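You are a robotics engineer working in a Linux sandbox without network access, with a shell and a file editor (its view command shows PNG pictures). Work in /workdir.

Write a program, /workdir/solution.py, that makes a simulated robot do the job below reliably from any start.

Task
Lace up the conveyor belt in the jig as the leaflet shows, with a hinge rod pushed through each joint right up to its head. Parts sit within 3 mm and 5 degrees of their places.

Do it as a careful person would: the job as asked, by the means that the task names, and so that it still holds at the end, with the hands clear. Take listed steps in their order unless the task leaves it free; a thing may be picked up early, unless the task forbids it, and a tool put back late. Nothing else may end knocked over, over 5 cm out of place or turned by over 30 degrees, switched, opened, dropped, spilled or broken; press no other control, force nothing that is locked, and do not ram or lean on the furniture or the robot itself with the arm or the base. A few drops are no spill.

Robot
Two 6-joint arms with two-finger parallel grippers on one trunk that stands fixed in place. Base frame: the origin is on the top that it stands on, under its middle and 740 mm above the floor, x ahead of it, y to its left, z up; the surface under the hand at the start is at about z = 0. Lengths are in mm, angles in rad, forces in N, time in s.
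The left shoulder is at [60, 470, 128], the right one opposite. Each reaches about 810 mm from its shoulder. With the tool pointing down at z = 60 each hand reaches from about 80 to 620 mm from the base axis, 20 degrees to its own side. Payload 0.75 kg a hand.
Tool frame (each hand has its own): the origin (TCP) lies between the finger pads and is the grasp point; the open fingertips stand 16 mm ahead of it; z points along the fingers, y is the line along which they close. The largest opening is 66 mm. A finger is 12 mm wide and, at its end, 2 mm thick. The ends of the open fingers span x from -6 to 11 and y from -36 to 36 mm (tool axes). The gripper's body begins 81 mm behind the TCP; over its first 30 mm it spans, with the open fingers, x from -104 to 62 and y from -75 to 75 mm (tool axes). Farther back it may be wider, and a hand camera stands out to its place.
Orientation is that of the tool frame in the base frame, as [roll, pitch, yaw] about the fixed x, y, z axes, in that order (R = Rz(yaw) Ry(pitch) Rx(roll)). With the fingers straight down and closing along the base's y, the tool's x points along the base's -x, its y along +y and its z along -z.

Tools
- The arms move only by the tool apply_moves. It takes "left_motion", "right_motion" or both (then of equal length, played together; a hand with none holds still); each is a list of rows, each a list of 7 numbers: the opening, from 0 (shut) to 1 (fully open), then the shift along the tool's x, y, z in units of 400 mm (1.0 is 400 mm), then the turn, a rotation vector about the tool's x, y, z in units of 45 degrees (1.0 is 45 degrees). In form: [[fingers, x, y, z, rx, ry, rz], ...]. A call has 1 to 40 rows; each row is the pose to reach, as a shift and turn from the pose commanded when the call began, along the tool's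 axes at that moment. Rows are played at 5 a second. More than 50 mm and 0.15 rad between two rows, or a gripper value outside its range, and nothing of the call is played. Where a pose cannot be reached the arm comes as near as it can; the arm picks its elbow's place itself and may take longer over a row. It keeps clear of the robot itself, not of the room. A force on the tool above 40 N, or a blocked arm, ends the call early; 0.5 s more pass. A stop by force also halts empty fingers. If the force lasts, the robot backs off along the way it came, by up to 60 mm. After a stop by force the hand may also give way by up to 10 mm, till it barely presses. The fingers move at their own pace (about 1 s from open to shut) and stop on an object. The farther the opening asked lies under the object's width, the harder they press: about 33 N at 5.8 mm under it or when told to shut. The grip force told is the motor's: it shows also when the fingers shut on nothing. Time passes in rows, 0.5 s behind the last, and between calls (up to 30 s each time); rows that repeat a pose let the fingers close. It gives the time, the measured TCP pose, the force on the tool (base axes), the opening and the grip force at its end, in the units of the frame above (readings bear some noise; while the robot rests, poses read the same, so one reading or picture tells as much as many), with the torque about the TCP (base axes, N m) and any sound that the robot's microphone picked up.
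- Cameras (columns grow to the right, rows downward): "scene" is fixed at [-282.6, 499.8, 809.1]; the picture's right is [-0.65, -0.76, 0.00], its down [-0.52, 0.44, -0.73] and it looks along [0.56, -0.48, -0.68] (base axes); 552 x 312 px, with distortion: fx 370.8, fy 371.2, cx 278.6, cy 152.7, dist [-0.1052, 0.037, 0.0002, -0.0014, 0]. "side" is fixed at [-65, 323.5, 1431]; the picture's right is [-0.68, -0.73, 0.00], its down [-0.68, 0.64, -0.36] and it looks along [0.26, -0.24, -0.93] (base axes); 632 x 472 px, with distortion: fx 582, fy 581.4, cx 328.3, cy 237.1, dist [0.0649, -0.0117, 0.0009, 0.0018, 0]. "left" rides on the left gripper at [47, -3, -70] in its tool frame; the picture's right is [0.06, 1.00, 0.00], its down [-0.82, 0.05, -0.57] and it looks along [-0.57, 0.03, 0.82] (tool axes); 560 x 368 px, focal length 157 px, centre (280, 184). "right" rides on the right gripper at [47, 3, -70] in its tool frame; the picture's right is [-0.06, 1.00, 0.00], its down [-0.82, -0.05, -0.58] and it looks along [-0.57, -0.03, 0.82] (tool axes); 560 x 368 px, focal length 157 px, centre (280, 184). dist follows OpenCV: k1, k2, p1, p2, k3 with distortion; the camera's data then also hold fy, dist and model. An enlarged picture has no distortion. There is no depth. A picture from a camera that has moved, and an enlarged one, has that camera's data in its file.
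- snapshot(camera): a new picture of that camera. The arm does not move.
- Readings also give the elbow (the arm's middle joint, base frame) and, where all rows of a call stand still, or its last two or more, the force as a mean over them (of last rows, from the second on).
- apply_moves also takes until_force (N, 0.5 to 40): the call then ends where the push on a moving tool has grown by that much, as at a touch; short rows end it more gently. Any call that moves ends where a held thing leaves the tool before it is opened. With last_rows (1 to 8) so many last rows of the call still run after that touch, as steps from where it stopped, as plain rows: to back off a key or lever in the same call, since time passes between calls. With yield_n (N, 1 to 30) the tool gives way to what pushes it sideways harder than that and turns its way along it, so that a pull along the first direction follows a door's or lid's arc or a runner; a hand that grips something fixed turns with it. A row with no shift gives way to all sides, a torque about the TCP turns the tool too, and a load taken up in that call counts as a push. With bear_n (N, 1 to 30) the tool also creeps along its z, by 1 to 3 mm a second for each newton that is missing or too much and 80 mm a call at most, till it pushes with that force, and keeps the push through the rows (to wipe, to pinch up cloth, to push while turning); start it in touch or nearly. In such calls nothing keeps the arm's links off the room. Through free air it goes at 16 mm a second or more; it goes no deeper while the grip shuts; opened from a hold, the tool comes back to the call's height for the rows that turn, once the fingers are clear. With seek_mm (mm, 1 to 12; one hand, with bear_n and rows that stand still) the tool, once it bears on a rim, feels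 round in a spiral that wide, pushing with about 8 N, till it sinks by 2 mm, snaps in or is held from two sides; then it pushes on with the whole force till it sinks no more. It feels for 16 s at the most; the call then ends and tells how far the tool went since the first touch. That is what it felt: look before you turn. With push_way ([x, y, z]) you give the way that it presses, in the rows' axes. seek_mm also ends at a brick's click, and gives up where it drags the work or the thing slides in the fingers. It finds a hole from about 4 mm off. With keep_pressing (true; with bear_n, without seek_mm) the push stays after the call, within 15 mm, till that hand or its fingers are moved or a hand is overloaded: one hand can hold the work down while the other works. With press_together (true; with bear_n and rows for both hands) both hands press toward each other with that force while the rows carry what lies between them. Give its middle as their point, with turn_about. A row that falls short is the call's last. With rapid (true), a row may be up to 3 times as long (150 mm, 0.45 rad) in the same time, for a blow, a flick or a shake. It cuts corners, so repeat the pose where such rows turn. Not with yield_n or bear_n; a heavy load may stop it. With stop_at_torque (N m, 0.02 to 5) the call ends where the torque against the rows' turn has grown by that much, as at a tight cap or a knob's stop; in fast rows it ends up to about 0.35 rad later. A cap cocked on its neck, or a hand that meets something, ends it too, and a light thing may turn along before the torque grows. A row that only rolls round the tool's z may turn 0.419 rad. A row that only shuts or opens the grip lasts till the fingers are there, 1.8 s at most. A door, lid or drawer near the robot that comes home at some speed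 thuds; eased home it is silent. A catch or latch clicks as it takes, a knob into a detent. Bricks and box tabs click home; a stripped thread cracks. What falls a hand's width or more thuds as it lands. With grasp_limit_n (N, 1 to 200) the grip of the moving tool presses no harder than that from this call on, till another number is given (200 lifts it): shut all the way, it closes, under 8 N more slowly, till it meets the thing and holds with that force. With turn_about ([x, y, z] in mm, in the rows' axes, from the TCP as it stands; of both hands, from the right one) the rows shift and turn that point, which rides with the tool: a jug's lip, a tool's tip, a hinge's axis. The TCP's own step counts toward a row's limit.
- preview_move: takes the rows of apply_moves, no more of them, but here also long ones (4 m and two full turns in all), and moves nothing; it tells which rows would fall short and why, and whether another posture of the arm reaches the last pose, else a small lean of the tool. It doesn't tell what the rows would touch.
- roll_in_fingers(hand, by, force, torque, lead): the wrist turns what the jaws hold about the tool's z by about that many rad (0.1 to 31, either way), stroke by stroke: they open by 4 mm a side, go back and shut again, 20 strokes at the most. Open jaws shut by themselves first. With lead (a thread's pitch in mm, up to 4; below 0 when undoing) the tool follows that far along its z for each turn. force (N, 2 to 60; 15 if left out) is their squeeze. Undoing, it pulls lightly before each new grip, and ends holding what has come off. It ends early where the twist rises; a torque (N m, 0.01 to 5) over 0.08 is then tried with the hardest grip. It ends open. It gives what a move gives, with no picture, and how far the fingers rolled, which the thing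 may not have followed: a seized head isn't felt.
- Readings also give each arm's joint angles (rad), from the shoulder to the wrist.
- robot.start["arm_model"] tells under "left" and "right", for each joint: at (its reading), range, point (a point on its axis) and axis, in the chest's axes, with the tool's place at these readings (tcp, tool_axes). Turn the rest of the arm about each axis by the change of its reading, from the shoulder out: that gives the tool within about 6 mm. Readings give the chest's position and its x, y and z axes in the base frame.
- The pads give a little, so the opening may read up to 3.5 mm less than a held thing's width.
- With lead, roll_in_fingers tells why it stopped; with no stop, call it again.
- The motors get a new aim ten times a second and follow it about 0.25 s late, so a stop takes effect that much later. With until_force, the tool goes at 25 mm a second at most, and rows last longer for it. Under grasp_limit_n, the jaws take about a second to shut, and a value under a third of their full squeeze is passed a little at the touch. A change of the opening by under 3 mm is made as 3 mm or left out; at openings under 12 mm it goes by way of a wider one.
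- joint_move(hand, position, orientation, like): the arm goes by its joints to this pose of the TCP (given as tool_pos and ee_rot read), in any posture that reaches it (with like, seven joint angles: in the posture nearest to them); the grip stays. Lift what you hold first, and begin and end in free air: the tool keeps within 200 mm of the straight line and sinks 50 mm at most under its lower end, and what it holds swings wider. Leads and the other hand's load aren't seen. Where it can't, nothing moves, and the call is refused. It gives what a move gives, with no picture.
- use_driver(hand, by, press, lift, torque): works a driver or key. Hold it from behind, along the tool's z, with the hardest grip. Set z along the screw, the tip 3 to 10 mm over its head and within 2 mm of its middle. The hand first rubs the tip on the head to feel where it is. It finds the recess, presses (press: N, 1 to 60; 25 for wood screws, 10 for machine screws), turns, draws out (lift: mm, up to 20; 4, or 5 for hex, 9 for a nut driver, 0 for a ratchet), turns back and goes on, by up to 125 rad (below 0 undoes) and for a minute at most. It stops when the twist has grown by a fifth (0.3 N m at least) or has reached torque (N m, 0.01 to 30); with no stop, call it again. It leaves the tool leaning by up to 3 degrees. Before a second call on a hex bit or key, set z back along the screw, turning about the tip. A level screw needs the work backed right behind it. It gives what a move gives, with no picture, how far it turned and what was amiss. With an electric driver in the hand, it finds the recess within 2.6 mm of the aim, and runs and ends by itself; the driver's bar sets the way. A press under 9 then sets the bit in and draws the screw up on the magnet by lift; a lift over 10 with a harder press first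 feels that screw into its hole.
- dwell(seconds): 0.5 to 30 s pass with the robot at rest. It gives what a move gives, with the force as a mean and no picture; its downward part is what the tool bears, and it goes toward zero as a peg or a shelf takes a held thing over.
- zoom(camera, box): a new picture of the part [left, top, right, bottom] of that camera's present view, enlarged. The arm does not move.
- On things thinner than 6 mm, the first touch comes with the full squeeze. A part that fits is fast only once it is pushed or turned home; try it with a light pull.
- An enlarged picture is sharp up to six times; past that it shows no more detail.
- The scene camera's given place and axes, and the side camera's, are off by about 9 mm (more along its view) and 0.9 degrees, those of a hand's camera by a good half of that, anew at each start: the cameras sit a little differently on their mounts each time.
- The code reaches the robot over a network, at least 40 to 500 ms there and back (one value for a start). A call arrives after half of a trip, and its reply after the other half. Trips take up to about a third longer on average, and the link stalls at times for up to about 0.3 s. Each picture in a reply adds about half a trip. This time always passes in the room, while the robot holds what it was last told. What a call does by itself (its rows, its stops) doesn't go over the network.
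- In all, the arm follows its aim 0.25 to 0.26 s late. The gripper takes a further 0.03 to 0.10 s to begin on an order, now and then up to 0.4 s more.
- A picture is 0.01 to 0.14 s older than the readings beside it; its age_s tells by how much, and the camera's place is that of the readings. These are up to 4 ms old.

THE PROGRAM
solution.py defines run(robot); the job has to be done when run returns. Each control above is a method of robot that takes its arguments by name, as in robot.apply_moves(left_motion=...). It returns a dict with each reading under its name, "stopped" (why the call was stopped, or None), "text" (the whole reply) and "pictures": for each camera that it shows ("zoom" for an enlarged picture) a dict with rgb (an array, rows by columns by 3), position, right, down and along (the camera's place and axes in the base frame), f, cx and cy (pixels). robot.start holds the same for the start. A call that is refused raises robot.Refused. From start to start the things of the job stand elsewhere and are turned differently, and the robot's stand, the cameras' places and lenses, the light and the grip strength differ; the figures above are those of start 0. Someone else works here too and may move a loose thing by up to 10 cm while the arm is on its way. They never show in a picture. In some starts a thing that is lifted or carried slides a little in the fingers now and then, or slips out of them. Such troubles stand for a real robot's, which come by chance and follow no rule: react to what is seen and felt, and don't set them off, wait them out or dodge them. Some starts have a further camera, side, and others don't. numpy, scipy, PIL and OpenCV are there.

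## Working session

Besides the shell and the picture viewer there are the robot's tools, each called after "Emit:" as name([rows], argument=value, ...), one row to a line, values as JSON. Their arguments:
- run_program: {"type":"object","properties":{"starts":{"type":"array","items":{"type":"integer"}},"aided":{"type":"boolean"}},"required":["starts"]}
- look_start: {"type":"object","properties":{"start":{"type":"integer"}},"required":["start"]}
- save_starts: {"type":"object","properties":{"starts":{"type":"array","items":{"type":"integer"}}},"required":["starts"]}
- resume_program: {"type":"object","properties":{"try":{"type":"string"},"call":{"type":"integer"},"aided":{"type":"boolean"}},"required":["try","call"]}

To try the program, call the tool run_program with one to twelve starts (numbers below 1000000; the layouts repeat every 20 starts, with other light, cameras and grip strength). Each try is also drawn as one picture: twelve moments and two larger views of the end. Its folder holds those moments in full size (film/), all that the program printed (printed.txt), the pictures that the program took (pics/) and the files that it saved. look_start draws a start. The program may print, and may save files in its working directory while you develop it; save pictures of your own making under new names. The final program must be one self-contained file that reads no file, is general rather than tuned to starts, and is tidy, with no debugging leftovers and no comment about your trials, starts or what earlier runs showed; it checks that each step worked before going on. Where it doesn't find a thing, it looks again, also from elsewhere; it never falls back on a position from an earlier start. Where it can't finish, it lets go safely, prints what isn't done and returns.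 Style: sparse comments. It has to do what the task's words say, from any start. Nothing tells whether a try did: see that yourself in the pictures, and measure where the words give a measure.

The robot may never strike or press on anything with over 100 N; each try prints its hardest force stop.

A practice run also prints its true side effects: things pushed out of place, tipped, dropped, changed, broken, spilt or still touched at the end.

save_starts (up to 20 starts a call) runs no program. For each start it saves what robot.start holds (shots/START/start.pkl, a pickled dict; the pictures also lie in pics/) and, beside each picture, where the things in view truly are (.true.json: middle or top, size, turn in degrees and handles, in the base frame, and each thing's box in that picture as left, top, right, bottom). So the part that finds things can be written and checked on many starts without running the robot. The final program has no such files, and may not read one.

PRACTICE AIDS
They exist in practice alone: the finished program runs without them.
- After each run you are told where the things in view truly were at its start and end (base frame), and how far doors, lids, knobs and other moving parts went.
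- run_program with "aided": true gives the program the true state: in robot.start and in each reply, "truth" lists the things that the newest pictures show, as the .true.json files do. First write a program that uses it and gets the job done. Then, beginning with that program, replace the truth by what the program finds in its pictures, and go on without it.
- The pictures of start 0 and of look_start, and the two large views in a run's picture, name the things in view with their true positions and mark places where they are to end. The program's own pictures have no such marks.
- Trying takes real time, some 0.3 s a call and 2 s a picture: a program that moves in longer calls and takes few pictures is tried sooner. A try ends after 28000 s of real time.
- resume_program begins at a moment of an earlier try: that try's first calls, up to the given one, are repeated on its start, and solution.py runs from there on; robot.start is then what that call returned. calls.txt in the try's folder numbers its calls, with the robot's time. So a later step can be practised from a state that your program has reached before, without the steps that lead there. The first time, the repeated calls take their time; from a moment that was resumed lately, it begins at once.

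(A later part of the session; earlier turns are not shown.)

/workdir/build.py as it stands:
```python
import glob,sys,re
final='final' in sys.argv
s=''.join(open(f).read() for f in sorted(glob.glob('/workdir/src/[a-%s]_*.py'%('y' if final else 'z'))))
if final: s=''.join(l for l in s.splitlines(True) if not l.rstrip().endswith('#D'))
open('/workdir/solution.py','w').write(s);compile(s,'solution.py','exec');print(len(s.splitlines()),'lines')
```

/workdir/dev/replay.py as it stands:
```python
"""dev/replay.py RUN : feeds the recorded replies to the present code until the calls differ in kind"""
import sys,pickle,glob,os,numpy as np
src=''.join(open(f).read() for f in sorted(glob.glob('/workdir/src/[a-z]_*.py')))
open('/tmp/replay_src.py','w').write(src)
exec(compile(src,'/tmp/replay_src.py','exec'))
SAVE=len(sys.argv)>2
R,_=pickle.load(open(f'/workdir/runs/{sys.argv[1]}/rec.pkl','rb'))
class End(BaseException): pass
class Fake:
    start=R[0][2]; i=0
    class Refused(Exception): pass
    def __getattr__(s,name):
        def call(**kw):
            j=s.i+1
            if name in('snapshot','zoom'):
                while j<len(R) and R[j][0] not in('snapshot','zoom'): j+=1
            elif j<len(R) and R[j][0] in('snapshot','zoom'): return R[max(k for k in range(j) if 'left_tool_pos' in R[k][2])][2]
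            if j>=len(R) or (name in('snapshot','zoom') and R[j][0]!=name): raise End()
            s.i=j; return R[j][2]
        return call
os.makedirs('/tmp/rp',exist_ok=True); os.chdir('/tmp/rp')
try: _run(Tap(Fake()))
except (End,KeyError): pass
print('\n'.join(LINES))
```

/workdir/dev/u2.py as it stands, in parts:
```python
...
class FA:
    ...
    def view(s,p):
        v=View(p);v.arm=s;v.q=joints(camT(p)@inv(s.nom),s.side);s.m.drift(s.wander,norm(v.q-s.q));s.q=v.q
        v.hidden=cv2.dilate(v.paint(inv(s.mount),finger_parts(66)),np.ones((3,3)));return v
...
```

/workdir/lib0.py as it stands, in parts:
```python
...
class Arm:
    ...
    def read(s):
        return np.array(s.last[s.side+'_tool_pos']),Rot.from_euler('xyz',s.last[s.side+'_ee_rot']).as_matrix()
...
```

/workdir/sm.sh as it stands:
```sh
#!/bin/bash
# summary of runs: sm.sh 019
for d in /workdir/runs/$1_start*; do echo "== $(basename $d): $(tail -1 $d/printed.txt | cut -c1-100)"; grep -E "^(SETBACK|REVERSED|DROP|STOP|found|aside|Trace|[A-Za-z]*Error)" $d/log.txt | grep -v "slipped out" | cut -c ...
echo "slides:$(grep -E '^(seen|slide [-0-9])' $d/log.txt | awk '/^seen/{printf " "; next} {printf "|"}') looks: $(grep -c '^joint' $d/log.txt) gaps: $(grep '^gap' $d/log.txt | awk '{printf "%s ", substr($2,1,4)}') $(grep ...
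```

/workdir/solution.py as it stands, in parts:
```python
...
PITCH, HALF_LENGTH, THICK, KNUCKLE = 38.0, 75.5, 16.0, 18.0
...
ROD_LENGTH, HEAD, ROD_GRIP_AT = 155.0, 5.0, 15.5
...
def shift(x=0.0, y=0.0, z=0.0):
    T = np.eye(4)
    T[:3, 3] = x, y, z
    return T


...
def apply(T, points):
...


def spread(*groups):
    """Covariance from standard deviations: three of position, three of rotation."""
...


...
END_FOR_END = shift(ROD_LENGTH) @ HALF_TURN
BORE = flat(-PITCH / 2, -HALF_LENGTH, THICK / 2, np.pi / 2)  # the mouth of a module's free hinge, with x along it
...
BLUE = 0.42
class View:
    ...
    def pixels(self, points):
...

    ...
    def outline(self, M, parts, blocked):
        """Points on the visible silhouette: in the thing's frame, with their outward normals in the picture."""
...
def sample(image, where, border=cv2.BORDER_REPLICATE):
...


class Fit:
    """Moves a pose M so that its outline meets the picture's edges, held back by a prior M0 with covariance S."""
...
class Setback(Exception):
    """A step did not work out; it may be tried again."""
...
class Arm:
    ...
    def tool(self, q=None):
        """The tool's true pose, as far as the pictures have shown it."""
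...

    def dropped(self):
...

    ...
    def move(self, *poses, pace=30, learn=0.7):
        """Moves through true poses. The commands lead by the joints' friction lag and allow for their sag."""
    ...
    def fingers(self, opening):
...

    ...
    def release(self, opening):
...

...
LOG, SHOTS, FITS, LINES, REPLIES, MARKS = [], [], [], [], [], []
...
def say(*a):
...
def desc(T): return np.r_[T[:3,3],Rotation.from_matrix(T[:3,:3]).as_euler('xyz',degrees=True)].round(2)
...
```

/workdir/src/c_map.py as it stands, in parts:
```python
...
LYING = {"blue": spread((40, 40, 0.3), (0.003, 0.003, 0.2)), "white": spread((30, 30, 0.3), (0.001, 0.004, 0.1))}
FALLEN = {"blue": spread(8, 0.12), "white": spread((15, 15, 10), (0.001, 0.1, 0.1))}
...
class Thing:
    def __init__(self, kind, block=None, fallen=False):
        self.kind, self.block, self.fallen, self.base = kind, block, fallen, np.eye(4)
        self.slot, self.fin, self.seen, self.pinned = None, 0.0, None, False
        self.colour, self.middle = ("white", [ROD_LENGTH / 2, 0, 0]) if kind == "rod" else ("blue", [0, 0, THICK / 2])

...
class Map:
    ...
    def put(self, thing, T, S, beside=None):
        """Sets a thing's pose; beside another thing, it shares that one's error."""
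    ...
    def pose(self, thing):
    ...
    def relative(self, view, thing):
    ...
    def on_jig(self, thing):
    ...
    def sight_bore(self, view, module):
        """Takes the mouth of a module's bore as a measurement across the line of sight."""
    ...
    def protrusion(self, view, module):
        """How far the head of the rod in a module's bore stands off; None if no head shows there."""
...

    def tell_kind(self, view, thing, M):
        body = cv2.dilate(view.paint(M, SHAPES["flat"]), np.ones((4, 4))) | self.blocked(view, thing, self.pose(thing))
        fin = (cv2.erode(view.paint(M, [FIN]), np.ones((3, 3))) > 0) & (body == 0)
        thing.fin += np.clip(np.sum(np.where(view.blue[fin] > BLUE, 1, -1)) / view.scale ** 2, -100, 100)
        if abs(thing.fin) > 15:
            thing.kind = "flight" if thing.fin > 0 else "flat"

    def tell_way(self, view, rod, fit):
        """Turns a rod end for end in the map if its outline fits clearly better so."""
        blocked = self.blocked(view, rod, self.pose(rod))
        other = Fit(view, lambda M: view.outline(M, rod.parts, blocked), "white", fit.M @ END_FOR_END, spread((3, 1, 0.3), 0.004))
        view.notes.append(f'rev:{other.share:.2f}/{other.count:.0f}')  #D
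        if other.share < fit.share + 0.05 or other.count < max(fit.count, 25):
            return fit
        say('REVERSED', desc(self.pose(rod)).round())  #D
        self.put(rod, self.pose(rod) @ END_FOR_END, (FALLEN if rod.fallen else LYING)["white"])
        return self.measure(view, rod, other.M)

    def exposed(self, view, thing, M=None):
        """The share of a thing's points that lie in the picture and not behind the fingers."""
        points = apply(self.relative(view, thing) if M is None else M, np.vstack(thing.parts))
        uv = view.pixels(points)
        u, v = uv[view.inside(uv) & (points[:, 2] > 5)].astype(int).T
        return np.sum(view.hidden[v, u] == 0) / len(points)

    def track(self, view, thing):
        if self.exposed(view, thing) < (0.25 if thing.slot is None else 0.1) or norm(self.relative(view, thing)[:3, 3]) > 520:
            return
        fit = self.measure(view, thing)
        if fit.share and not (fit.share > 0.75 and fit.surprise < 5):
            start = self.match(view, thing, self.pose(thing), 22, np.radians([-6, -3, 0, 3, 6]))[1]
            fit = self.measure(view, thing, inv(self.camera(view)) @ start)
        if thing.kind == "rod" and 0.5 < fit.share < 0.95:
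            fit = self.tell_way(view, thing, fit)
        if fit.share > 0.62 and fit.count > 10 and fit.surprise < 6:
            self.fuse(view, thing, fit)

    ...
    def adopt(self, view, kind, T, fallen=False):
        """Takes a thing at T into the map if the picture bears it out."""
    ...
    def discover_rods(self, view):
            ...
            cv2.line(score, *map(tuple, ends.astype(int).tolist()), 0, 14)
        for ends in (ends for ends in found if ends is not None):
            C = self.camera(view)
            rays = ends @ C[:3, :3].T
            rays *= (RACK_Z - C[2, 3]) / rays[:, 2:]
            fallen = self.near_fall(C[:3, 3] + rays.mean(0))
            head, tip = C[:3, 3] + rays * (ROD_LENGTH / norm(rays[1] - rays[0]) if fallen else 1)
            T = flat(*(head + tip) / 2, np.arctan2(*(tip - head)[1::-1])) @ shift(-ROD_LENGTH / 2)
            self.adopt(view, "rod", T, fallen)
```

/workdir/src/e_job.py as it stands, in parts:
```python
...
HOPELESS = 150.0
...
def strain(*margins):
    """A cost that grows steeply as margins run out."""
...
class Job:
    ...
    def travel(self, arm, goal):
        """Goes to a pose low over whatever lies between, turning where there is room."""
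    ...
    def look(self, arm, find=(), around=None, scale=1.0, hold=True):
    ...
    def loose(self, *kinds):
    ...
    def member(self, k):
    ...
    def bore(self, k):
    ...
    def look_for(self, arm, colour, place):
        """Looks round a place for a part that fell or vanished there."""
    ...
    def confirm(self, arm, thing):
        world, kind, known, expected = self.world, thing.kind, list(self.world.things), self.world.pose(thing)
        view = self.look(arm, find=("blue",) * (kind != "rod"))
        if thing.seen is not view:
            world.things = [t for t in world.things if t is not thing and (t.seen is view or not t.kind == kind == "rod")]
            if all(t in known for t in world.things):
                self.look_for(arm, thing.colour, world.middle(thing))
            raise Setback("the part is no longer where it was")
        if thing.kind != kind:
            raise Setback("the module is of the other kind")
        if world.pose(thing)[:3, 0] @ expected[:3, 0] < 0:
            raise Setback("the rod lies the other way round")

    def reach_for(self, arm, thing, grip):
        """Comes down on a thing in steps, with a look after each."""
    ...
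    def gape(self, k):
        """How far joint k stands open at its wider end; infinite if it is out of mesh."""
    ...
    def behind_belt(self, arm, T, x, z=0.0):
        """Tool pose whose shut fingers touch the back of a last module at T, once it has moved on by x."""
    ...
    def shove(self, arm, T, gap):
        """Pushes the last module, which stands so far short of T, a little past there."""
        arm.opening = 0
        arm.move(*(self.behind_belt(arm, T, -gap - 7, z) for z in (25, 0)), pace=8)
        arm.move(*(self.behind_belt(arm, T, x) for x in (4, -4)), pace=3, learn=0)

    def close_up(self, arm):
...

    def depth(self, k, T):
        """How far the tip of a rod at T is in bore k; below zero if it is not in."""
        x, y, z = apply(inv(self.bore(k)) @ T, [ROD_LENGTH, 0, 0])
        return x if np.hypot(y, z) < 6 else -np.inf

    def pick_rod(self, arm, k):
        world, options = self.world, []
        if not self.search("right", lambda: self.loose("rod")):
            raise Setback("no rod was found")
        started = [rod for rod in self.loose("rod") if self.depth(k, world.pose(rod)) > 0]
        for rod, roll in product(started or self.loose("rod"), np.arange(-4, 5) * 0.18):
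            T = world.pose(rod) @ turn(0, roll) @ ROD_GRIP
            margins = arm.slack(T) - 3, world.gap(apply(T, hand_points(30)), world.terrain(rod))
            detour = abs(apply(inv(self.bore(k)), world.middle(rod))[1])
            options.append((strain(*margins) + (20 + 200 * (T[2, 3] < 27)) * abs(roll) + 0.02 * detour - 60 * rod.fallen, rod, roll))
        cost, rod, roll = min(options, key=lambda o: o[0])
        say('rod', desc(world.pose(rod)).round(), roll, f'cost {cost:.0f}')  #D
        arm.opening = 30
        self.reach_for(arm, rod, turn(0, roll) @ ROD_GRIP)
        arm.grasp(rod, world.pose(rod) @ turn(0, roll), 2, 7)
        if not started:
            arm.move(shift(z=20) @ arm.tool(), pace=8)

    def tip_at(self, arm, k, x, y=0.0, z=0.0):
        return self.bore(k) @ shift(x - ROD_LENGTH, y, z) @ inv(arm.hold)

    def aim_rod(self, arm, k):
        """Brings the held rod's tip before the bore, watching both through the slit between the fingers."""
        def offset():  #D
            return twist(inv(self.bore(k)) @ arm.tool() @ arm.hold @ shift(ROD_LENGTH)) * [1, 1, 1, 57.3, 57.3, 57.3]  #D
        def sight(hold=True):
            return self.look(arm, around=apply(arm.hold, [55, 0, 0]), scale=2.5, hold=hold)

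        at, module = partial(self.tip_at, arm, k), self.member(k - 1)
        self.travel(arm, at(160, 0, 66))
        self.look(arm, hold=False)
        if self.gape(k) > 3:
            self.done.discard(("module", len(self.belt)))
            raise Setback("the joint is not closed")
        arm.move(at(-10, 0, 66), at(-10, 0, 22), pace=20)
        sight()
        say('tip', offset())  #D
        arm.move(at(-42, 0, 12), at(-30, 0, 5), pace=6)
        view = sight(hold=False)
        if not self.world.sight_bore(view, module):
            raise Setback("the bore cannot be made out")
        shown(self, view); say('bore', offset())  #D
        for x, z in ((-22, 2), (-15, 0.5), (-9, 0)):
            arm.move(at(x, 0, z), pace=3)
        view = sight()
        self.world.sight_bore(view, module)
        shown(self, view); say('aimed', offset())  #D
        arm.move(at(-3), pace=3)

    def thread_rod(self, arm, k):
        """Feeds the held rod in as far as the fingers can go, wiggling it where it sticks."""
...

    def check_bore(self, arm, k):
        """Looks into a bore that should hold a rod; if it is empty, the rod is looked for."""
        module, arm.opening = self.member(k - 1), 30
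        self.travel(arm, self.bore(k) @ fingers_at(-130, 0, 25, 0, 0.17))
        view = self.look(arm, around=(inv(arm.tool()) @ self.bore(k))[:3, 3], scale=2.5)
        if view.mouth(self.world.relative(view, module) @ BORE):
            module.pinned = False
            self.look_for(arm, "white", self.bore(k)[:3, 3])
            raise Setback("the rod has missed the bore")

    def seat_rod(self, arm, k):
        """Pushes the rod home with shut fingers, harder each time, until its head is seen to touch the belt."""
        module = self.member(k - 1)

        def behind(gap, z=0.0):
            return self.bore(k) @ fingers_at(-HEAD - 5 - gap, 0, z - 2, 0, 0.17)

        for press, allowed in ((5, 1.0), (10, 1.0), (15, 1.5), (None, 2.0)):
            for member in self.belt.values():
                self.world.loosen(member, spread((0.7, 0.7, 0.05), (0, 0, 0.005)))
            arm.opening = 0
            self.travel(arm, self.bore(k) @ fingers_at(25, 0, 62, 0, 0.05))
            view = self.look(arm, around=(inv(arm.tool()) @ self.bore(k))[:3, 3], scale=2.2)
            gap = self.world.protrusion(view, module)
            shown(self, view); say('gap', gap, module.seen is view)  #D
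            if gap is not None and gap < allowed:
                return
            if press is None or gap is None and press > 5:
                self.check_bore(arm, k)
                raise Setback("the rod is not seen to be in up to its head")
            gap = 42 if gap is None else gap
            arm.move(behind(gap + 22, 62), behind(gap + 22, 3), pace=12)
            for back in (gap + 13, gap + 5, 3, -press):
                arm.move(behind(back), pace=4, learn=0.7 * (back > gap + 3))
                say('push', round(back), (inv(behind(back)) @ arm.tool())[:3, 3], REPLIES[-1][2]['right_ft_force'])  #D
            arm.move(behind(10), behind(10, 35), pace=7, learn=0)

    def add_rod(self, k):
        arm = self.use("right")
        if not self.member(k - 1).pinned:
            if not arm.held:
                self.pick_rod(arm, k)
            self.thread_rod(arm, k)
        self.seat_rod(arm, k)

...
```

```bash
cd /workdir && for f in runs/0*_start*/printed.txt; do if grep -q "slipped out" $f; then d=$(dirname $f); inj=$(grep -c '^DROP' $d/log.txt 2>/dev/null); echo "$(basename $d) inj=$inj $(grep 'slipped out' $d/log.txt | grep SETBACK | cut -d' ' -f3 | tr '\n' ' ')"; fi; done; grep -l "left the tool" runs/*/log.txt | wc -l; for f in $(grep -l "left the tool" runs/*/log.txt); do echo $f $(grep -m1 -A1 "left the tool" $f | cut -c1-200 | head -2 | tr '\n' ' '); done | cut -c1-260
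```

```text
020_start12 inj=0 (6,) 
020_start9 inj=0 (7,) 
021_start17 inj=2 (6,) (8,) 
021_start21 inj=2 (3,) (4,) 
021_start23 inj=1 (3,) 
021_start25 inj=2 (1,) (10,) 
021_start26 inj=2 (1,) (8,) 
021_start27 inj=2 (1,) (3,) (6,) (6,) (6,) (9,) 
021_start30 inj=2 (1,) 
022_start23 inj=4 (1,) (4,) (4,) (5,) 
022_start24 inj=4 (2,) (2,) (5,) (7,) 
022_start29 inj=4 (2,) (3,) (6,) (9,) 
022_start31 inj=4 (1,) (1,) (2,) (4,) (5,) 
022_start32 inj=4 (1,) (2,) (4,) (7,) 
022_start33 inj=4 (1,) (4,) (5,) (9,) 
023_start47 inj=0 (6,) 
6
runs/016_start5/log.txt STOP 27 stopped in row 3 (left hand): the held thing left the tool; the commanded pose is now the measured one time_s: 58.8 left_tool_pos: [376.2, 338.2, 34.4]
runs/020_start12/log.txt STOP 185 stopped in row 6 (left hand): the held thing left the tool; the commanded pose is now the measured one time_s: 307.3 left_tool_pos: [479.5, 279.7, 56.7]
runs/020_start9/log.txt STOP 212 stopped in row 6 (left hand): the held thing left the tool; the commanded pose is now the measured one time_s: 374.2 left_tool_pos: [126.5, 106.9, 70.8]
runs/021_start27/log.txt STOP 117 stopped in row 7 (left hand): the held thing left the tool; the commanded pose is now the measured one time_s: 205.4 left_tool_pos: [202.0, 90.8, 72.6]
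runs/022_start31/log.txt STOP 53 stopped in row 7 (left hand): the held thing left the tool; the commanded pose is now the measured one time_s: 127.6 left_tool_pos: [370.7, 233.6, 103.6]
runs/023_start47/log.txt STOP 183 stopped in row 10 (left hand): the held thing left the tool; the commanded pose is now the measured one time_s: 385.4 left_tool_pos: [493.5, 289.4, 53.5]
```

```bash
cd /workdir && python - <<'E'
import re
p='src/e_job.py'; s=open(p).read()
a=s.index('    def aim_rod(self, arm, k):'); b=s.index('    def check_bore(self, arm, k):')
s=s[:a]+'''    def start_rod(self, arm, k):
        """Steers the held rod's tip into the bore, watching both through the slit between the fingers."""
        at, module = partial(self.tip_at, arm, k), self.member(k - 1)

        def sight():
            return self.look(arm, around=apply(arm.hold, [55, 0, 0]), scale=2.5)

        self.travel(arm, at(160, 0, 66))
        self.look(arm, hold=False)
        if self.gape(k) > 3:
            self.done.discard(("module", len(self.belt)))
            raise Setback("the joint is not closed")
        arm.move(at(-10, 0, 66), at(-10, 0, 22), pace=20)
        sight()
        say('tip', self.tip(arm, k))  #D
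        for _ in range(4):
            arm.move(at(-42, 0, 12), at(-30, 0, 5), pace=6)
            if not self.world.sight_bore(sight(), module):
                raise Setback("the bore cannot be made out")
            say('bore', self.tip(arm, k))  #D
            for x, z in ((-22, 2), (-15, 0.5), (-9, 0)):
                arm.move(at(x, 0, z), pace=3)
            self.world.sight_bore(sight(), module)
            say('aimed', self.tip(arm, k))  #D
            if norm(self.tip(arm, k)[1:]) < 3:
                arm.move(at(-3), pace=3)
                arm.move(at(8), pace=3, learn=0)
                say('first', self.tip(arm, k), REPLIES[-1][2]['right_ft_force'])  #D
                if self.tip(arm, k)[0] > 4.5:
                    return
            say('REAIM')  #D
        arm.move(at(-25, 0, 5), pace=6, learn=0)
        raise Setback("the rod's tip did not find the bore")

    def feed_rod(self, arm, k):
        """Feeds the held rod in as far as the fingers can go, wiggling it where it sticks."""
        def depth():
            return self.tip(arm, k)[0]

        at, rod = partial(self.tip_at, arm, k), arm.held
        try:
            for x in (x for x in (24, 43, 62, 81, 100, 117) if x > depth()):
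                for y, z in ((0, 0), (0, 1.5), (1.5, 0), (-1.5, 0), (0, -1.5)):
                    arm.move(at(x, y, z), pace=5, learn=0)
                    say('in', x, y, z, f'{depth():.1f}', REPLIES[-1][2]['right_ft_force'])  #D
                    if depth() > x - 5:
                        break
                    arm.move(at(depth() - 6), pace=4, learn=0)
                else:
                    raise Setback("the rod did not go in")
        except Setback:
            if not arm.dropped():
                arm.move(at(-25), pace=6, learn=0)
            else:
                self.world.put(rod, self.bore(k) @ shift(depth() - ROD_LENGTH), spread((6, 1, 3), (0.001, 0.025, 0.01)))
                self.world.things.append(rod)
                rod.fallen = False
                arm.release(26)
            raise
        arm.release(26)
        self.member(k - 1).pinned = True
        arm.move(shift(z=25) @ arm.tool(), pace=8, learn=0.3)

'''+s[b:]
s=s.replace('''    def depth(self, k, T):
        """How far the tip of a rod at T is in bore k; below zero if it is not in."""
        x, y, z = apply(inv(self.bore(k)) @ T, [ROD_LENGTH, 0, 0])
        return x if np.hypot(y, z) < 6 else -np.inf
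''','''    def in_bore(self, k, T):
        x, y, z = apply(inv(self.bore(k)) @ T, [ROD_LENGTH, 0, 0])
        return x > 0 and np.hypot(y, z) < 6

    def tip(self, arm, k):
        """Where the held rod's tip is, in the frame of bore k."""
        return apply(inv(self.bore(k)) @ arm.tool() @ arm.hold, [ROD_LENGTH, 0, 0])

    def tip_at(self, arm, k, x, y=0.0, z=0.0):
        return self.bore(k) @ shift(x - ROD_LENGTH, y, z) @ inv(arm.hold)
''')
s=s.replace('''            arm.move(shift(z=20) @ arm.tool(), pace=8)

    def tip_at(self, arm, k, x, y=0.0, z=0.0):
        return self.bore(k) @ shift(x - ROD_LENGTH, y, z) @ inv(arm.hold)
''','''            arm.move(shift(z=20) @ arm.tool(), pace=8)
''')
s=s.replace("if self.depth(k, world.pose(rod)) > 0]","if self.in_bore(k, world.pose(rod))]")
s=s.replace('''            self.thread_rod(arm, k)
''','''            if not self.in_bore(k, arm.tool() @ arm.hold):
                self.start_rod(arm, k)
            self.feed_rod(arm, k)
''')
s=s.replace('''            gap = self.world.protrusion(view, module)
''','''            if self.world.rod_on_top(view, module):
                self.missed_bore(arm, k)
            gap = self.world.protrusion(view, module)
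''')
s=s.replace('''    def check_bore(self, arm, k):
        """Looks into a bore that should hold a rod; if it is empty, the rod is looked for."""
''','''    def missed_bore(self, arm, k):
        self.member(k - 1).pinned = False
        self.look_for(arm, "white", self.bore(k)[:3, 3])
        raise Setback("the rod has missed the bore")

    def check_bore(self, arm, k):
        """Looks into a bore that should hold a rod."""
''')
s=s.replace('''            module.pinned = False
            self.look_for(arm, "white", self.bore(k)[:3, 3])
            raise Setback("the rod has missed the bore")

    def seat_rod''','''            self.missed_bore(arm, k)

    def seat_rod''')
s=s.replace('''        arm.move(*(self.behind_belt(arm, T, x) for x in (4, -4)), pace=3, learn=0)
''','''        arm.move(self.behind_belt(arm, T, 9), pace=3, learn=0)
        say('shove', (inv(self.behind_belt(arm, T, 0)) @ arm.tool())[:3, 3], REPLIES[-1][2][arm.side + '_ft_force'])  #D
        arm.move(self.behind_belt(arm, T, -4), pace=4, learn=0)
''')
s=s.replace('''        world, kind, known, expected = self.world, thing.kind, list(self.world.things), self.world.pose(thing)
''','''        world, kind, known = self.world, thing.kind, list(self.world.things)
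''')
s=s.replace('''        if world.pose(thing)[:3, 0] @ expected[:3, 0] < 0:
''','''        if kind == "rod" and world.reverse(view, thing):
''')
open(p,'w').write(s)

p='src/c_map.py'; s=open(p).read()
a=s.index('    def tell_way(self'); b=s.index('    def exposed(self')
s=s[:a]+'''    def reverse(self, view, rod):
        """Turns a rod end for end in the map if its outline fits clearly better so."""
        M, blocked = self.relative(view, rod), self.blocked(view, rod, self.pose(rod))
        same, other = (Fit(view, lambda M: view.outline(M, rod.parts, blocked), "white", start, spread((3, 1, 0.3), 0.004))
                       for start in (M, M @ END_FOR_END))
        say(f'way {same.share:.2f}/{same.count:.0f} {other.share:.2f}/{other.count:.0f}')  #D
        if other.share < same.share + 0.05 or other.count < max(same.count, 25):
            return False
        say('REVERSED', desc(self.pose(rod)).round())  #D
        self.put(rod, self.pose(rod) @ END_FOR_END, (FALLEN if rod.fallen else LYING)["white"])
        return True

'''+s[b:]
s=s.replace('''        if thing.kind == "rod" and 0.5 < fit.share < 0.95:
            fit = self.tell_way(view, thing, fit)
''','')
s=s.replace('''    def tell_kind(self, view, thing, M):''','''    def rod_on_top(self, view, module):
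        """Whether something white lies on the belt above a module's bore."""
        x, y = np.mgrid[6:40, -16:17]
        where = view.pixels(apply(self.relative(view, module) @ BORE, np.dstack([x, y, 0 * x + THICK / 2])))
        shown = sample(1 - view.hidden.astype(np.float32), where, cv2.BORDER_CONSTANT) > 0.5
        white = shown & (sample(view.blue, where) < BLUE / 2) & (sample(view.light, where) > 90)
        say('stripe', f'{white.sum() / max(shown.sum(), 1):.3f}', shown.sum())  #D
        return white.sum() > 0.08 * shown.sum()

    def tell_kind(self, view, thing, M):''')
open(p,'w').write(s)
E
python build.py; export OPENBLAS_NUM_THREADS=1
mkdir -p /tmp/old && cat > /tmp/stripe.py <<'E'
# replay old source, adding the stripe measure
import sys,pickle,glob,os,numpy as np,re
src=open(f'/workdir/runs/{sys.argv[1]}/solution.py').read()
new=open('/workdir/src/c_map.py').read()
m=new[new.index('    def rod_on_top'):new.index('    def tell_kind')]
src=src.replace('    def tell_kind(',m+'    def tell_kind(').replace("            gap = self.world.protrusion(view, module)\n","            self.world.rod_on_top(view, module)\n            gap = self.world.protrusion(view, module)\n")
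rep=open('/workdir/dev/replay.py').read()
exec(compile(src,'x','exec'))
exec(rep[rep.index('SAVE='):rep.index("print('\\n'")])
print(sys.argv[1],' '.join(l.split()[1]+'/'+l.split()[2] for l in LINES if l.startswith('stripe')))
E
(for s in 58 45 40; do python /tmp/stripe.py 023_start$s; done) & (for s in 48 53 47; do python /tmp/stripe.py 023_start$s; done); wait
```

```text
1608 lines
The belt is laced.
023_start58 0.000/1122 0.000/1122 0.000/1122 0.000/1122 0.193/1122 0.207/1122 0.000/1122 0.000/1122 0.000/1122 0.000/1122 0.000/1122 0.000/1122 0.182/1122 0.202/1122 0.211/1122 0.000/1122 0.000/1122
Setback: the part is no longer where it was
The belt is laced.
023_start48 0.000/1122 0.000/1122 0.000/1122 0.000/1122 0.000/1122 0.000/1122 0.000/1122 0.000/1122 0.000/1122 0.000/1122 0.000/1122 0.000/1122 0.000/1122 0.000/1122 0.000/1122 0.000/1122 0.000/1122 0.000/1122
Setback: the part is no longer where it was
Setback: the rod lies the other way round
The belt is laced.
023_start45 0.000/1122 0.000/1122 0.000/1122 0.000/1122 0.000/1122 0.000/1122 0.000/1122 0.000/1122 0.000/1122 0.000/1122 0.000/1122 0.000/1122 0.000/1122 0.000/1122 0.000/1122 0.000/1122
The belt is laced.
023_start53 0.000/1122 0.000/1122 0.000/1122 0.000/1122 0.000/1122 0.000/1122 0.000/1122 0.000/1122 0.000/1122 0.000/1122 0.000/1122 0.000/1122 0.000/1122 0.000/1122 0.000/1122
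The belt is laced.
023_start40 0.000/1122 0.000/1122 0.000/1122 0.000/1122 0.000/1122 0.000/1122 0.000/1122 0.000/1122 0.000/1122 0.000/1122 0.000/1122 0.000/1122 0.000/1122 0.000/1122 0.000/1122 0.000/1122
Setback: the part slipped out of the hand
Setback: the joint is not closed
The belt is laced.
023_start47 0.000/1122 0.000/1122 0.000/1122 0.000/1122 0.000/1122 0.000/1122 0.000/1122 0.000/1122 0.000/1122 0.000/1122 0.000/1122 0.000/1122 0.000/1122 0.000/1122 0.000/1122 0.000/1122
```

```bash
cd /workdir && python - <<'E'
p='src/e_job.py'; s=open(p).read()
old=s[s.index("            options.append((strain(*margins) + (20 + 200 * (T[2, 3] < 27))"):s.index("        arm.opening = 30\n        self.reach_for(arm, rod")]
new='''            cost = strain(*margins) + (20 + 200 * (T[2, 3] < 27)) * abs(roll)
            if cost < HOPELESS:
                options.append((cost + 0.02 * detour + 12 * rod.approaches - 60 * world.on_jig(rod), rod, roll))
        if not options:
            world.things = [thing for thing in world.things if thing not in self.loose("rod")]
            raise Setback("no rod can be taken safely")
        _, rod, roll = min(options, key=lambda o: o[0])
        rod.approaches += 1
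        say('rod', desc(world.pose(rod)).round(), roll, f'cost {_:.0f}')  #D
'''
s=s.replace(old,new)
open(p,'w').write(s)
p='src/c_map.py'; s=open(p).read()
s=s.replace("self.slot, self.fin, self.seen, self.pinned = None, 0.0, None, False","self.slot, self.fin, self.seen, self.pinned, self.approaches = None, 0.0, None, False, 0")
s=s.replace('''            self.adopt(view, "rod", T, fallen)
''','''            if -15 < T[2, 3] < 70:
                self.adopt(view, "rod", T, fallen)
''')
open(p,'w').write(s)
E
python build.py; sed -i 's/(SETBACK|REVERSED|DROP/(SETBACK|REVERSED|REAIM|DROP/' sm.sh
```

```text
1615 lines
```

Emit:
run_program(starts=[60,61,62,63,64,65,66,67,68,69])

```text
start 60: the program ran to its end; ended at 805 s after 395 calls; force stops 0; side effects: none; picture: runs/024_start60/film.png
truly, at the start (base frame, mm): flight module middle [263.0, 316.0, 26.0], turned 25.0 degrees; hinge rod middle [349.0, -331.0, 25.0], turned -29.0 degrees; flat belt module middle [153.0, 104.0, 8.0], turned 46.0 degrees; hinge rod middle [381.0, -349.0, 25.0], turned 151.0 degrees; flat belt module middle [325.0, 160.0, 8.0], turned -77.0 degrees; hinge rod middle [412.0, -366.0, 25.0], turned 151.0 degrees; flight module middle [500.0, 170.0, 26.0], turned -92.0 degrees; hinge rod middle [442.0, -383.0, 25.0], turned 151.0 degrees; flat belt module middle [421.0, 208.0, 8.0], turned -93.0 degrees; hinge rod middle [473.0, -400.0, 25.0], turned 151.0 degrees; rod rack middle [411.0, -366.0, 13.0], turned -119.0 degrees; family tray lid middle [355.0, 745.0, 14.0], turned 0.0 degrees
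truly, at the end (base frame, mm): flight module middle [418.0, -45.0, 54.0], turned -90.0 degrees; hinge rod middle [360.0, -49.0, 35.0], turned -1.0 degrees; flat belt module middle [379.0, -46.0, 36.0], turned 90.0 degrees; hinge rod middle [323.0, -48.0, 35.0], turned 180.0 degrees; flat belt module middle [342.0, -45.0, 36.0], turned -90.0 degrees; hinge rod middle [286.0, -47.0, 35.0], turned 179.0 degrees; flight module middle [304.0, -44.0, 54.0], turned -90.0 degrees; hinge rod middle [436.0, -48.0, 36.0], turned 180.0 degrees; flat belt module middle [267.0, -44.0, 36.0], turned -90.0 degrees; hinge rod middle [399.0, -48.0, 35.0], turned 180.0 degrees; rod rack middle [407.0, -365.0, 13.0], turned -120.0 degrees; family tray lid middle [355.0, 745.0, 14.0], turned 0.0 degrees
Setback: the rod did not go in
The belt is laced.

start 61: the program ran to its end; ended at 1415 s after 670 calls; force stops 0; side effects: none; picture: runs/024_start61/film.png
truly, at the start (base frame, mm): flight module middle [295.0, 432.0, 26.0], turned -147.0 degrees; hinge rod middle [256.0, -262.0, 25.0], turned -11.0 degrees; flat belt module middle [175.0, 269.0, 8.0], turned 101.0 degrees; hinge rod middle [292.0, -269.0, 25.0], turned 169.0 degrees; flat belt module middle [267.0, 202.0, 8.0], turned -97.0 degrees; hinge rod middle [326.0, -275.0, 25.0], turned 169.0 degrees; flight module middle [450.0, 296.0, 26.0], turned 87.0 degrees; hinge rod middle [361.0, -282.0, 25.0], turned 169.0 degrees; flat belt module middle [357.0, 231.0, 8.0], turned -90.0 degrees; hinge rod middle [395.0, -288.0, 25.0], turned 169.0 degrees; rod rack middle [326.0, -276.0, 13.0], turned -101.0 degrees; probe chart middle [584.0, -855.0, 133.0], turned -90.0 degrees; leaflet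 middle [568.0, -78.0, 133.0], turned -92.0 degrees
truly, at the end (base frame, mm): flight module middle [368.0, 6.0, 54.0], turned 90.0 degrees; hinge rod middle [311.0, 2.0, 35.0], turned 0.0 degrees; flat belt module middle [330.0, 5.0, 36.0], turned 90.0 degrees; hinge rod middle [274.0, 3.0, 35.0], turned 180.0 degrees; flat belt module middle [292.0, 6.0, 36.0], turned -90.0 degrees; hinge rod middle [236.0, 3.0, 35.0], turned -180.0 degrees; flight module middle [255.0, 6.0, 54.0], turned 90.0 degrees; hinge rod middle [349.0, 3.0, 35.0], turned -180.0 degrees; flat belt module middle [217.0, 6.0, 36.0], turned -90.0 degrees; hinge rod middle [386.0, 2.0, 36.0], turned 180.0 degrees; rod rack middle [323.0, -276.0, 13.0], turned -101.0 degrees; leaflet middle [568.0, -78.0, 133.0], turned -92.0 degrees
Setback: the rod did not go in
Setback: the part is no longer where it was
Setback: the part slipped out of the hand
Setback: the rod has missed the bore
Setback: the part is no longer where it was
Setback: no rod was found
Setback: no rod was found
Setback: the part is no longer where it was
Setback: the part is no longer where it was
Setback: no rod can be taken safely
Setback: no rod was found
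Setback: no rod was found
Setback: no rod was found
Setback: no rod was found
Setback: no rod was found
Setback: no rod was found
Setback: no rod was found
Not done: rod 2

start 62: the program ran to its end; ended at 583 s after 357 calls; force stops 0; side effects: none; picture: runs/024_start62/film.png
truly, at the start (base frame, mm): flight module middle [332.0, 437.0, 26.0], turned 32.0 degrees; hinge rod middle [264.0, -263.0, 25.0], turned -11.0 degrees; flat belt module middle [108.0, 170.0, 8.0], turned 134.0 degrees; hinge rod middle [299.0, -270.0, 25.0], turned 169.0 degrees; flat belt module middle [273.0, 232.0, 8.0], turned -76.0 degrees; hinge rod middle [334.0, -277.0, 25.0], turned 169.0 degrees; flight module middle [500.0, 220.0, 26.0], turned -92.0 degrees; hinge rod middle [368.0, -284.0, 25.0], turned 169.0 degrees; flat belt module middle [393.0, 234.0, 8.0], turned -65.0 degrees; hinge rod middle [402.0, -290.0, 25.0], turned 169.0 degrees; rod rack middle [333.0, -277.0, 13.0], turned -101.0 degrees
truly, at the end (base frame, mm): flight module middle [417.0, 6.0, 54.0], turned 90.0 degrees; hinge rod middle [286.0, 3.0, 35.0], turned 0.0 degrees; flat belt module middle [380.0, 6.0, 36.0], turned -90.0 degrees; hinge rod middle [324.0, 3.0, 35.0], turned -180.0 degrees; flat belt module middle [343.0, 6.0, 36.0], turned -90.0 degrees; hinge rod middle [361.0, 3.0, 35.0], turned -180.0 degrees; flight module middle [305.0, 6.0, 54.0], turned -90.0 degrees; hinge rod middle [399.0, 3.0, 35.0], turned -180.0 degrees; flat belt module middle [268.0, 6.0, 36.0], turned -90.0 degrees; hinge rod middle [436.0, 2.0, 36.0], turned 180.0 degrees; rod rack middle [327.0, -278.0, 13.0], turned -101.0 degrees
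The belt is laced.

start 63: the program ran to its end; ended at 845 s after 402 calls; force stops 0; side effects: none; picture: runs/024_start63/film.png
truly, at the start (base frame, mm): flight module middle [350.0, 436.0, 26.0], turned -27.0 degrees; hinge rod middle [219.0, -227.0, 25.0], turned 11.0 degrees; flat belt module middle [176.0, -65.0, 8.0], turned 179.0 degrees; hinge rod middle [255.0, -219.0, 25.0], turned -169.0 degrees; flat belt module middle [319.0, 283.0, 8.0], turned -68.0 degrees; hinge rod middle [289.0, -213.0, 25.0], turned -169.0 degrees; flight module middle [508.0, 324.0, 26.0], turned -173.0 degrees; hinge rod middle [324.0, -206.0, 25.0], turned -169.0 degrees; flat belt module middle [41.0, 224.0, 8.0], turned -173.0 degrees; hinge rod middle [358.0, -199.0, 25.0], turned -169.0 degrees; rod rack middle [289.0, -213.0, 13.0], turned -79.0 degrees; probe chart middle [534.0, -805.0, 133.0], turned -90.0 degrees
truly, at the end (base frame, mm): flight module middle [318.0, 55.0, 54.0], turned 90.0 degrees; hinge rod middle [224.0, 53.0, 35.0], turned 0.0 degrees; flat belt module middle [168.0, 56.0, 36.0], turned 90.0 degrees; hinge rod middle [261.0, 53.0, 35.0], turned -180.0 degrees; flat belt module middle [243.0, 56.0, 36.0], turned -90.0 degrees; hinge rod middle [187.0, 53.0, 35.0], turned 180.0 degrees; flight module middle [205.0, 56.0, 54.0], turned -90.0 degrees; hinge rod middle [336.0, 52.0, 36.0], turned -180.0 degrees; flat belt module middle [280.0, 56.0, 36.0], turned 90.0 degrees; hinge rod middle [299.0, 52.0, 35.0], turned 180.0 degrees; rod rack middle [286.0, -214.0, 13.0], turned -79.0 degrees
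Setback: the rod did not go in
The belt is laced.

start 64: the program ran to its end; ended at 687 s after 387 calls; force stops 0; side effects: none; picture: runs/024_start64/film.png
truly, at the start (base frame, mm): flight module middle [294.0, 396.0, 26.0], turned 5.0 degrees; hinge rod middle [326.0, -268.0, 25.0], turned -9.0 degrees; flat belt module middle [91.0, 56.0, 8.0], turned -87.0 degrees; hinge rod middle [362.0, -273.0, 25.0], turned 171.0 degrees; flat belt module middle [424.0, -126.0, 8.0], turned -8.0 degrees; hinge rod middle [397.0, -278.0, 25.0], turned 171.0 degrees; flight module middle [556.0, 315.0, 26.0], turned 177.0 degrees; hinge rod middle [432.0, -283.0, 25.0], turned 171.0 degrees; flat belt module middle [285.0, 256.0, 8.0], turned 167.0 degrees; hinge rod middle [466.0, -288.0, 25.0], turned 171.0 degrees; rod rack middle [396.0, -279.0, 13.0], turned -99.0 degrees
truly, at the end (base frame, mm): flight module middle [417.0, 6.0, 54.0], turned -90.0 degrees; hinge rod middle [326.0, -262.0, 25.0], turned -10.0 degrees; flat belt module middle [91.0, 56.0, 8.0], turned -87.0 degrees; hinge rod middle [361.0, -267.0, 25.0], turned -10.0 degrees; flat belt module middle [424.0, -126.0, 8.0], turned -8.0 degrees; hinge rod middle [395.0, -273.0, 25.0], turned -10.0 degrees; flight module middle [556.0, 315.0, 26.0], turned 177.0 degrees; hinge rod middle [436.0, 1.0, 36.0], turned 180.0 degrees; flat belt module middle [379.0, 6.0, 36.0], turned -90.0 degrees; hinge rod middle [398.0, 1.0, 35.0], turned -1.0 degrees; rod rack middle [395.0, -275.0, 13.0], turned -100.0 degrees
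Setback: the rod has missed the bore
Setback: the bore cannot be made out
Setback: the bore cannot be made out
Setback: the bore cannot be made out
Setback: the bore cannot be made out
Setback: the bore cannot be made out
Setback: the bore cannot be made out
Setback: the bore cannot be made out
Setback: the bore cannot be made out
Setback: the bore cannot be made out
Setback: the bore cannot be made out
Setback: the bore cannot be made out
Setback: the bore cannot be made out
Setback: the bore cannot be made out
Not done: module 2, rod 2, module 3, module 4, module 5, rod 3, rod 4, rod 5

start 65: the program ran to its end; ended at 654 s after 386 calls; force stops 0; side effects: none; picture: runs/024_start65/film.png
truly, at the start (base frame, mm): flight module middle [379.0, 362.0, 26.0], turned 3.0 degrees; hinge rod middle [288.0, -431.0, 25.0], turned 20.0 degrees; flat belt module middle [208.0, 236.0, 8.0], turned -81.0 degrees; hinge rod middle [322.0, -418.0, 25.0], turned -160.0 degrees; flat belt module middle [127.0, 51.0, 8.0], turned 83.0 degrees; hinge rod middle [355.0, -406.0, 25.0], turned -160.0 degrees; flight module middle [444.0, 225.0, 26.0], turned -88.0 degrees; hinge rod middle [388.0, -394.0, 25.0], turned -160.0 degrees; flat belt module middle [343.0, 165.0, 8.0], turned -73.0 degrees; hinge rod middle [421.0, -382.0, 25.0], turned -160.0 degrees; rod rack middle [355.0, -407.0, 13.0], turned -70.0 degrees; probe chart middle [584.0, -855.0, 133.0], turned -90.0 degrees; family tray lid middle [305.0, 795.0, 14.0], turned 0.0 degrees
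truly, at the end (base frame, mm): flight module middle [367.0, 6.0, 54.0], turned 90.0 degrees; hinge rod middle [311.0, 3.0, 35.0], turned 0.0 degrees; flat belt module middle [330.0, 6.0, 36.0], turned -90.0 degrees; hinge rod middle [274.0, 3.0, 35.0], turned 180.0 degrees; flat belt module middle [217.0, 6.0, 36.0], turned 90.0 degrees; hinge rod middle [236.0, 3.0, 35.0], turned 180.0 degrees; flight module middle [255.0, 6.0, 54.0], turned -90.0 degrees; hinge rod middle [386.0, 2.0, 36.0], turned -180.0 degrees; flat belt module middle [292.0, 6.0, 36.0], turned -90.0 degrees; hinge rod middle [349.0, 3.0, 35.0], turned 180.0 degrees; rod rack middle [353.0, -407.0, 13.0], turned -70.0 degrees
The belt is laced.

start 66: the program ran to its end; ended at 596 s after 368 calls; force stops 0; side effects: none; picture: runs/024_start66/film.png
truly, at the start (base frame, mm): flight module middle [432.0, 466.0, 26.0], turned 121.0 degrees; hinge rod middle [281.0, -268.0, 25.0], turned 20.0 degrees; flat belt module middle [240.0, 263.0, 8.0], turned -89.0 degrees; hinge rod middle [315.0, -255.0, 25.0], turned -160.0 degrees; flat belt module middle [93.0, 167.0, 8.0], turned -95.0 degrees; hinge rod middle [348.0, -243.0, 25.0], turned -160.0 degrees; flight module middle [351.0, 224.0, 26.0], turned 107.0 degrees; hinge rod middle [381.0, -231.0, 25.0], turned -160.0 degrees; flat belt module middle [360.0, -76.0, 8.0], turned 173.0 degrees; hinge rod middle [414.0, -219.0, 25.0], turned -160.0 degrees; rod rack middle [347.0, -244.0, 13.0], turned -70.0 degrees; probe chart middle [634.0, -805.0, 133.0], turned -90.0 degrees
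truly, at the end (base frame, mm): flight module middle [417.0, 56.0, 54.0], turned 90.0 degrees; hinge rod middle [286.0, 53.0, 35.0], turned 0.0 degrees; flat belt module middle [342.0, 56.0, 36.0], turned -90.0 degrees; hinge rod middle [324.0, 53.0, 35.0], turned 180.0 degrees; flat belt module middle [380.0, 56.0, 36.0], turned -90.0 degrees; hinge rod middle [361.0, 53.0, 35.0], turned 180.0 degrees; flight module middle [305.0, 56.0, 54.0], turned 90.0 degrees; hinge rod middle [399.0, 53.0, 35.0], turned 180.0 degrees; flat belt module middle [267.0, 56.0, 36.0], turned 90.0 degrees; hinge rod middle [436.0, 52.0, 36.0], turned 180.0 degrees; rod rack middle [342.0, -246.0, 13.0], turned -70.0 degrees
Setback: the part is no longer where it was
The belt is laced.

start 67: the program ran to its end; ended at 669 s after 378 calls; force stops 0; side effects: none; picture: runs/024_start67/film.png
truly, at the start (base frame, mm): flight module middle [241.0, 410.0, 26.0], turned 130.0 degrees; hinge rod middle [197.0, -331.0, 25.0], turned -14.0 degrees; flat belt module middle [125.0, 100.0, 8.0], turned 29.0 degrees; hinge rod middle [232.0, -340.0, 25.0], turned 166.0 degrees; flat belt module middle [303.0, 224.0, 8.0], turned -73.0 degrees; hinge rod middle [266.0, -348.0, 25.0], turned 166.0 degrees; flight module middle [550.0, 275.0, 26.0], turned -115.0 degrees; hinge rod middle [300.0, -357.0, 25.0], turned 166.0 degrees; flat belt module middle [398.0, 175.0, 8.0], turned 90.0 degrees; hinge rod middle [334.0, -365.0, 25.0], turned 166.0 degrees; rod rack middle [265.0, -349.0, 13.0], turned -104.0 degrees
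truly, at the end (base frame, mm): flight module middle [418.0, 6.0, 54.0], turned -90.0 degrees; hinge rod middle [286.0, 3.0, 35.0], turned 0.0 degrees; flat belt module middle [343.0, 6.0, 36.0], turned 90.0 degrees; hinge rod middle [324.0, 3.0, 35.0], turned 180.0 degrees; flat belt module middle [380.0, 6.0, 36.0], turned -90.0 degrees; hinge rod middle [361.0, 3.0, 35.0], turned -180.0 degrees; flight module middle [305.0, 6.0, 54.0], turned -90.0 degrees; hinge rod middle [399.0, 3.0, 35.0], turned 180.0 degrees; flat belt module middle [268.0, 6.0, 36.0], turned 90.0 degrees; hinge rod middle [436.0, 2.0, 36.0], turned 180.0 degrees; rod rack middle [258.0, -347.0, 13.0], turned -105.0 degrees
Setback: the right arm was stopped
Setback: the joint is not closed
The belt is laced.

start 68: the program ran to its end; ended at 1385 s after 593 calls; force stops 0; side effects: none; picture: runs/024_start68/film.png
truly, at the start (base frame, mm): flight module middle [91.0, 248.0, 26.0], turned 4.0 degrees; hinge rod middle [213.0, -327.0, 25.0], turned 15.0 degrees; flat belt module middle [102.0, 88.0, 8.0], turned -104.0 degrees; hinge rod middle [249.0, -318.0, 25.0], turned -165.0 degrees; flat belt module middle [314.0, 149.0, 8.0], turned 91.0 degrees; hinge rod middle [282.0, -309.0, 25.0], turned -165.0 degrees; flight module middle [449.0, 216.0, 26.0], turned 130.0 degrees; hinge rod middle [316.0, -300.0, 25.0], turned -165.0 degrees; flat belt module middle [310.0, 356.0, 8.0], turned -103.0 degrees; hinge rod middle [350.0, -291.0, 25.0], turned -165.0 degrees; rod rack middle [282.0, -310.0, 13.0], turned -75.0 degrees; probe chart middle [584.0, -905.0, 133.0], turned -90.0 degrees
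truly, at the end (base frame, mm): flight module middle [367.0, -44.0, 54.0], turned -90.0 degrees; hinge rod middle [236.0, -47.0, 35.0], turned 0.0 degrees; flat belt module middle [217.0, -44.0, 36.0], turned 90.0 degrees; hinge rod middle [274.0, -47.0, 35.0], turned 180.0 degrees; flat belt module middle [330.0, -44.0, 36.0], turned 90.0 degrees; hinge rod middle [311.0, -48.0, 35.0], turned 180.0 degrees; flight module middle [255.0, -44.0, 54.0], turned 90.0 degrees; hinge rod middle [348.0, -47.0, 35.0], turned 180.0 degrees; flat belt module middle [292.0, -44.0, 36.0], turned 90.0 degrees; hinge rod middle [386.0, -48.0, 36.0], turned 180.0 degrees; rod rack middle [272.0, -312.0, 13.0], turned -76.0 degrees; leaflet middle [571.0, -104.0, 133.0], turned -95.0 degrees; family tray lid middle [305.0, 745.0, 14.0], turned 0.0 degrees
Setback: the part is no longer where it was
Setback: the rod has missed the bore
Setback: the part is no longer where it was
Setback: the part is no longer where it was
Setback: no rod was found
Setback: no rod was found
Setback: no rod was found
Setback: no rod was found
Setback: no rod was found
Setback: no rod was found
Setback: the part is no longer where it was
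Setback: the part is no longer where it was
Setback: the part is no longer where it was
Setback: no rod was found
Setback: no rod was found
Not done: rod 5

start 69: the program ran to its end; ended at 648 s after 391 calls; force stops 0; side effects: none; picture: runs/024_start69/film.png
truly, at the start (base frame, mm): flight module middle [272.0, 400.0, 26.0], turned 144.0 degrees; hinge rod middle [153.0, -338.0, 25.0], turned 26.0 degrees; flat belt module middle [99.0, 128.0, 8.0], turned -158.0 degrees; hinge rod middle [185.0, -322.0, 25.0], turned -154.0 degrees; flat belt module middle [237.0, 179.0, 8.0], turned -94.0 degrees; hinge rod middle [217.0, -306.0, 25.0], turned -154.0 degrees; flight module middle [548.0, 154.0, 26.0], turned 55.0 degrees; hinge rod middle [248.0, -290.0, 25.0], turned -154.0 degrees; flat belt module middle [370.0, 174.0, 8.0], turned -107.0 degrees; hinge rod middle [279.0, -275.0, 25.0], turned -154.0 degrees; rod rack middle [216.0, -307.0, 13.0], turned -64.0 degrees; leaflet middle [571.0, -173.0, 133.0], turned -96.0 degrees; family tray lid middle [305.0, 745.0, 14.0], turned 0.0 degrees
truly, at the end (base frame, mm): flight module middle [368.0, -44.0, 54.0], turned -90.0 degrees; hinge rod middle [236.0, -47.0, 35.0], turned 0.0 degrees; flat belt module middle [330.0, -44.0, 36.0], turned -90.0 degrees; hinge rod middle [311.0, -48.0, 35.0], turned -180.0 degrees; flat belt module middle [293.0, -45.0, 36.0], turned -90.0 degrees; hinge rod middle [348.0, -47.0, 35.0], turned 180.0 degrees; flight module middle [255.0, -44.0, 54.0], turned 90.0 degrees; hinge rod middle [274.0, -48.0, 35.0], turned 180.0 degrees; flat belt module middle [218.0, -45.0, 36.0], turned -90.0 degrees; hinge rod middle [386.0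, -48.0, 36.0], turned -180.0 degrees; rod rack middle [213.0, -308.0, 13.0], turned -64.0 degrees; leaflet middle [571.0, -173.0, 133.0], turned -96.0 degrees; family tray lid middle [305.0, 745.0, 14.0], turned 0.0 degrees
Setback: the rod lies the other way round
The belt is laced.
```

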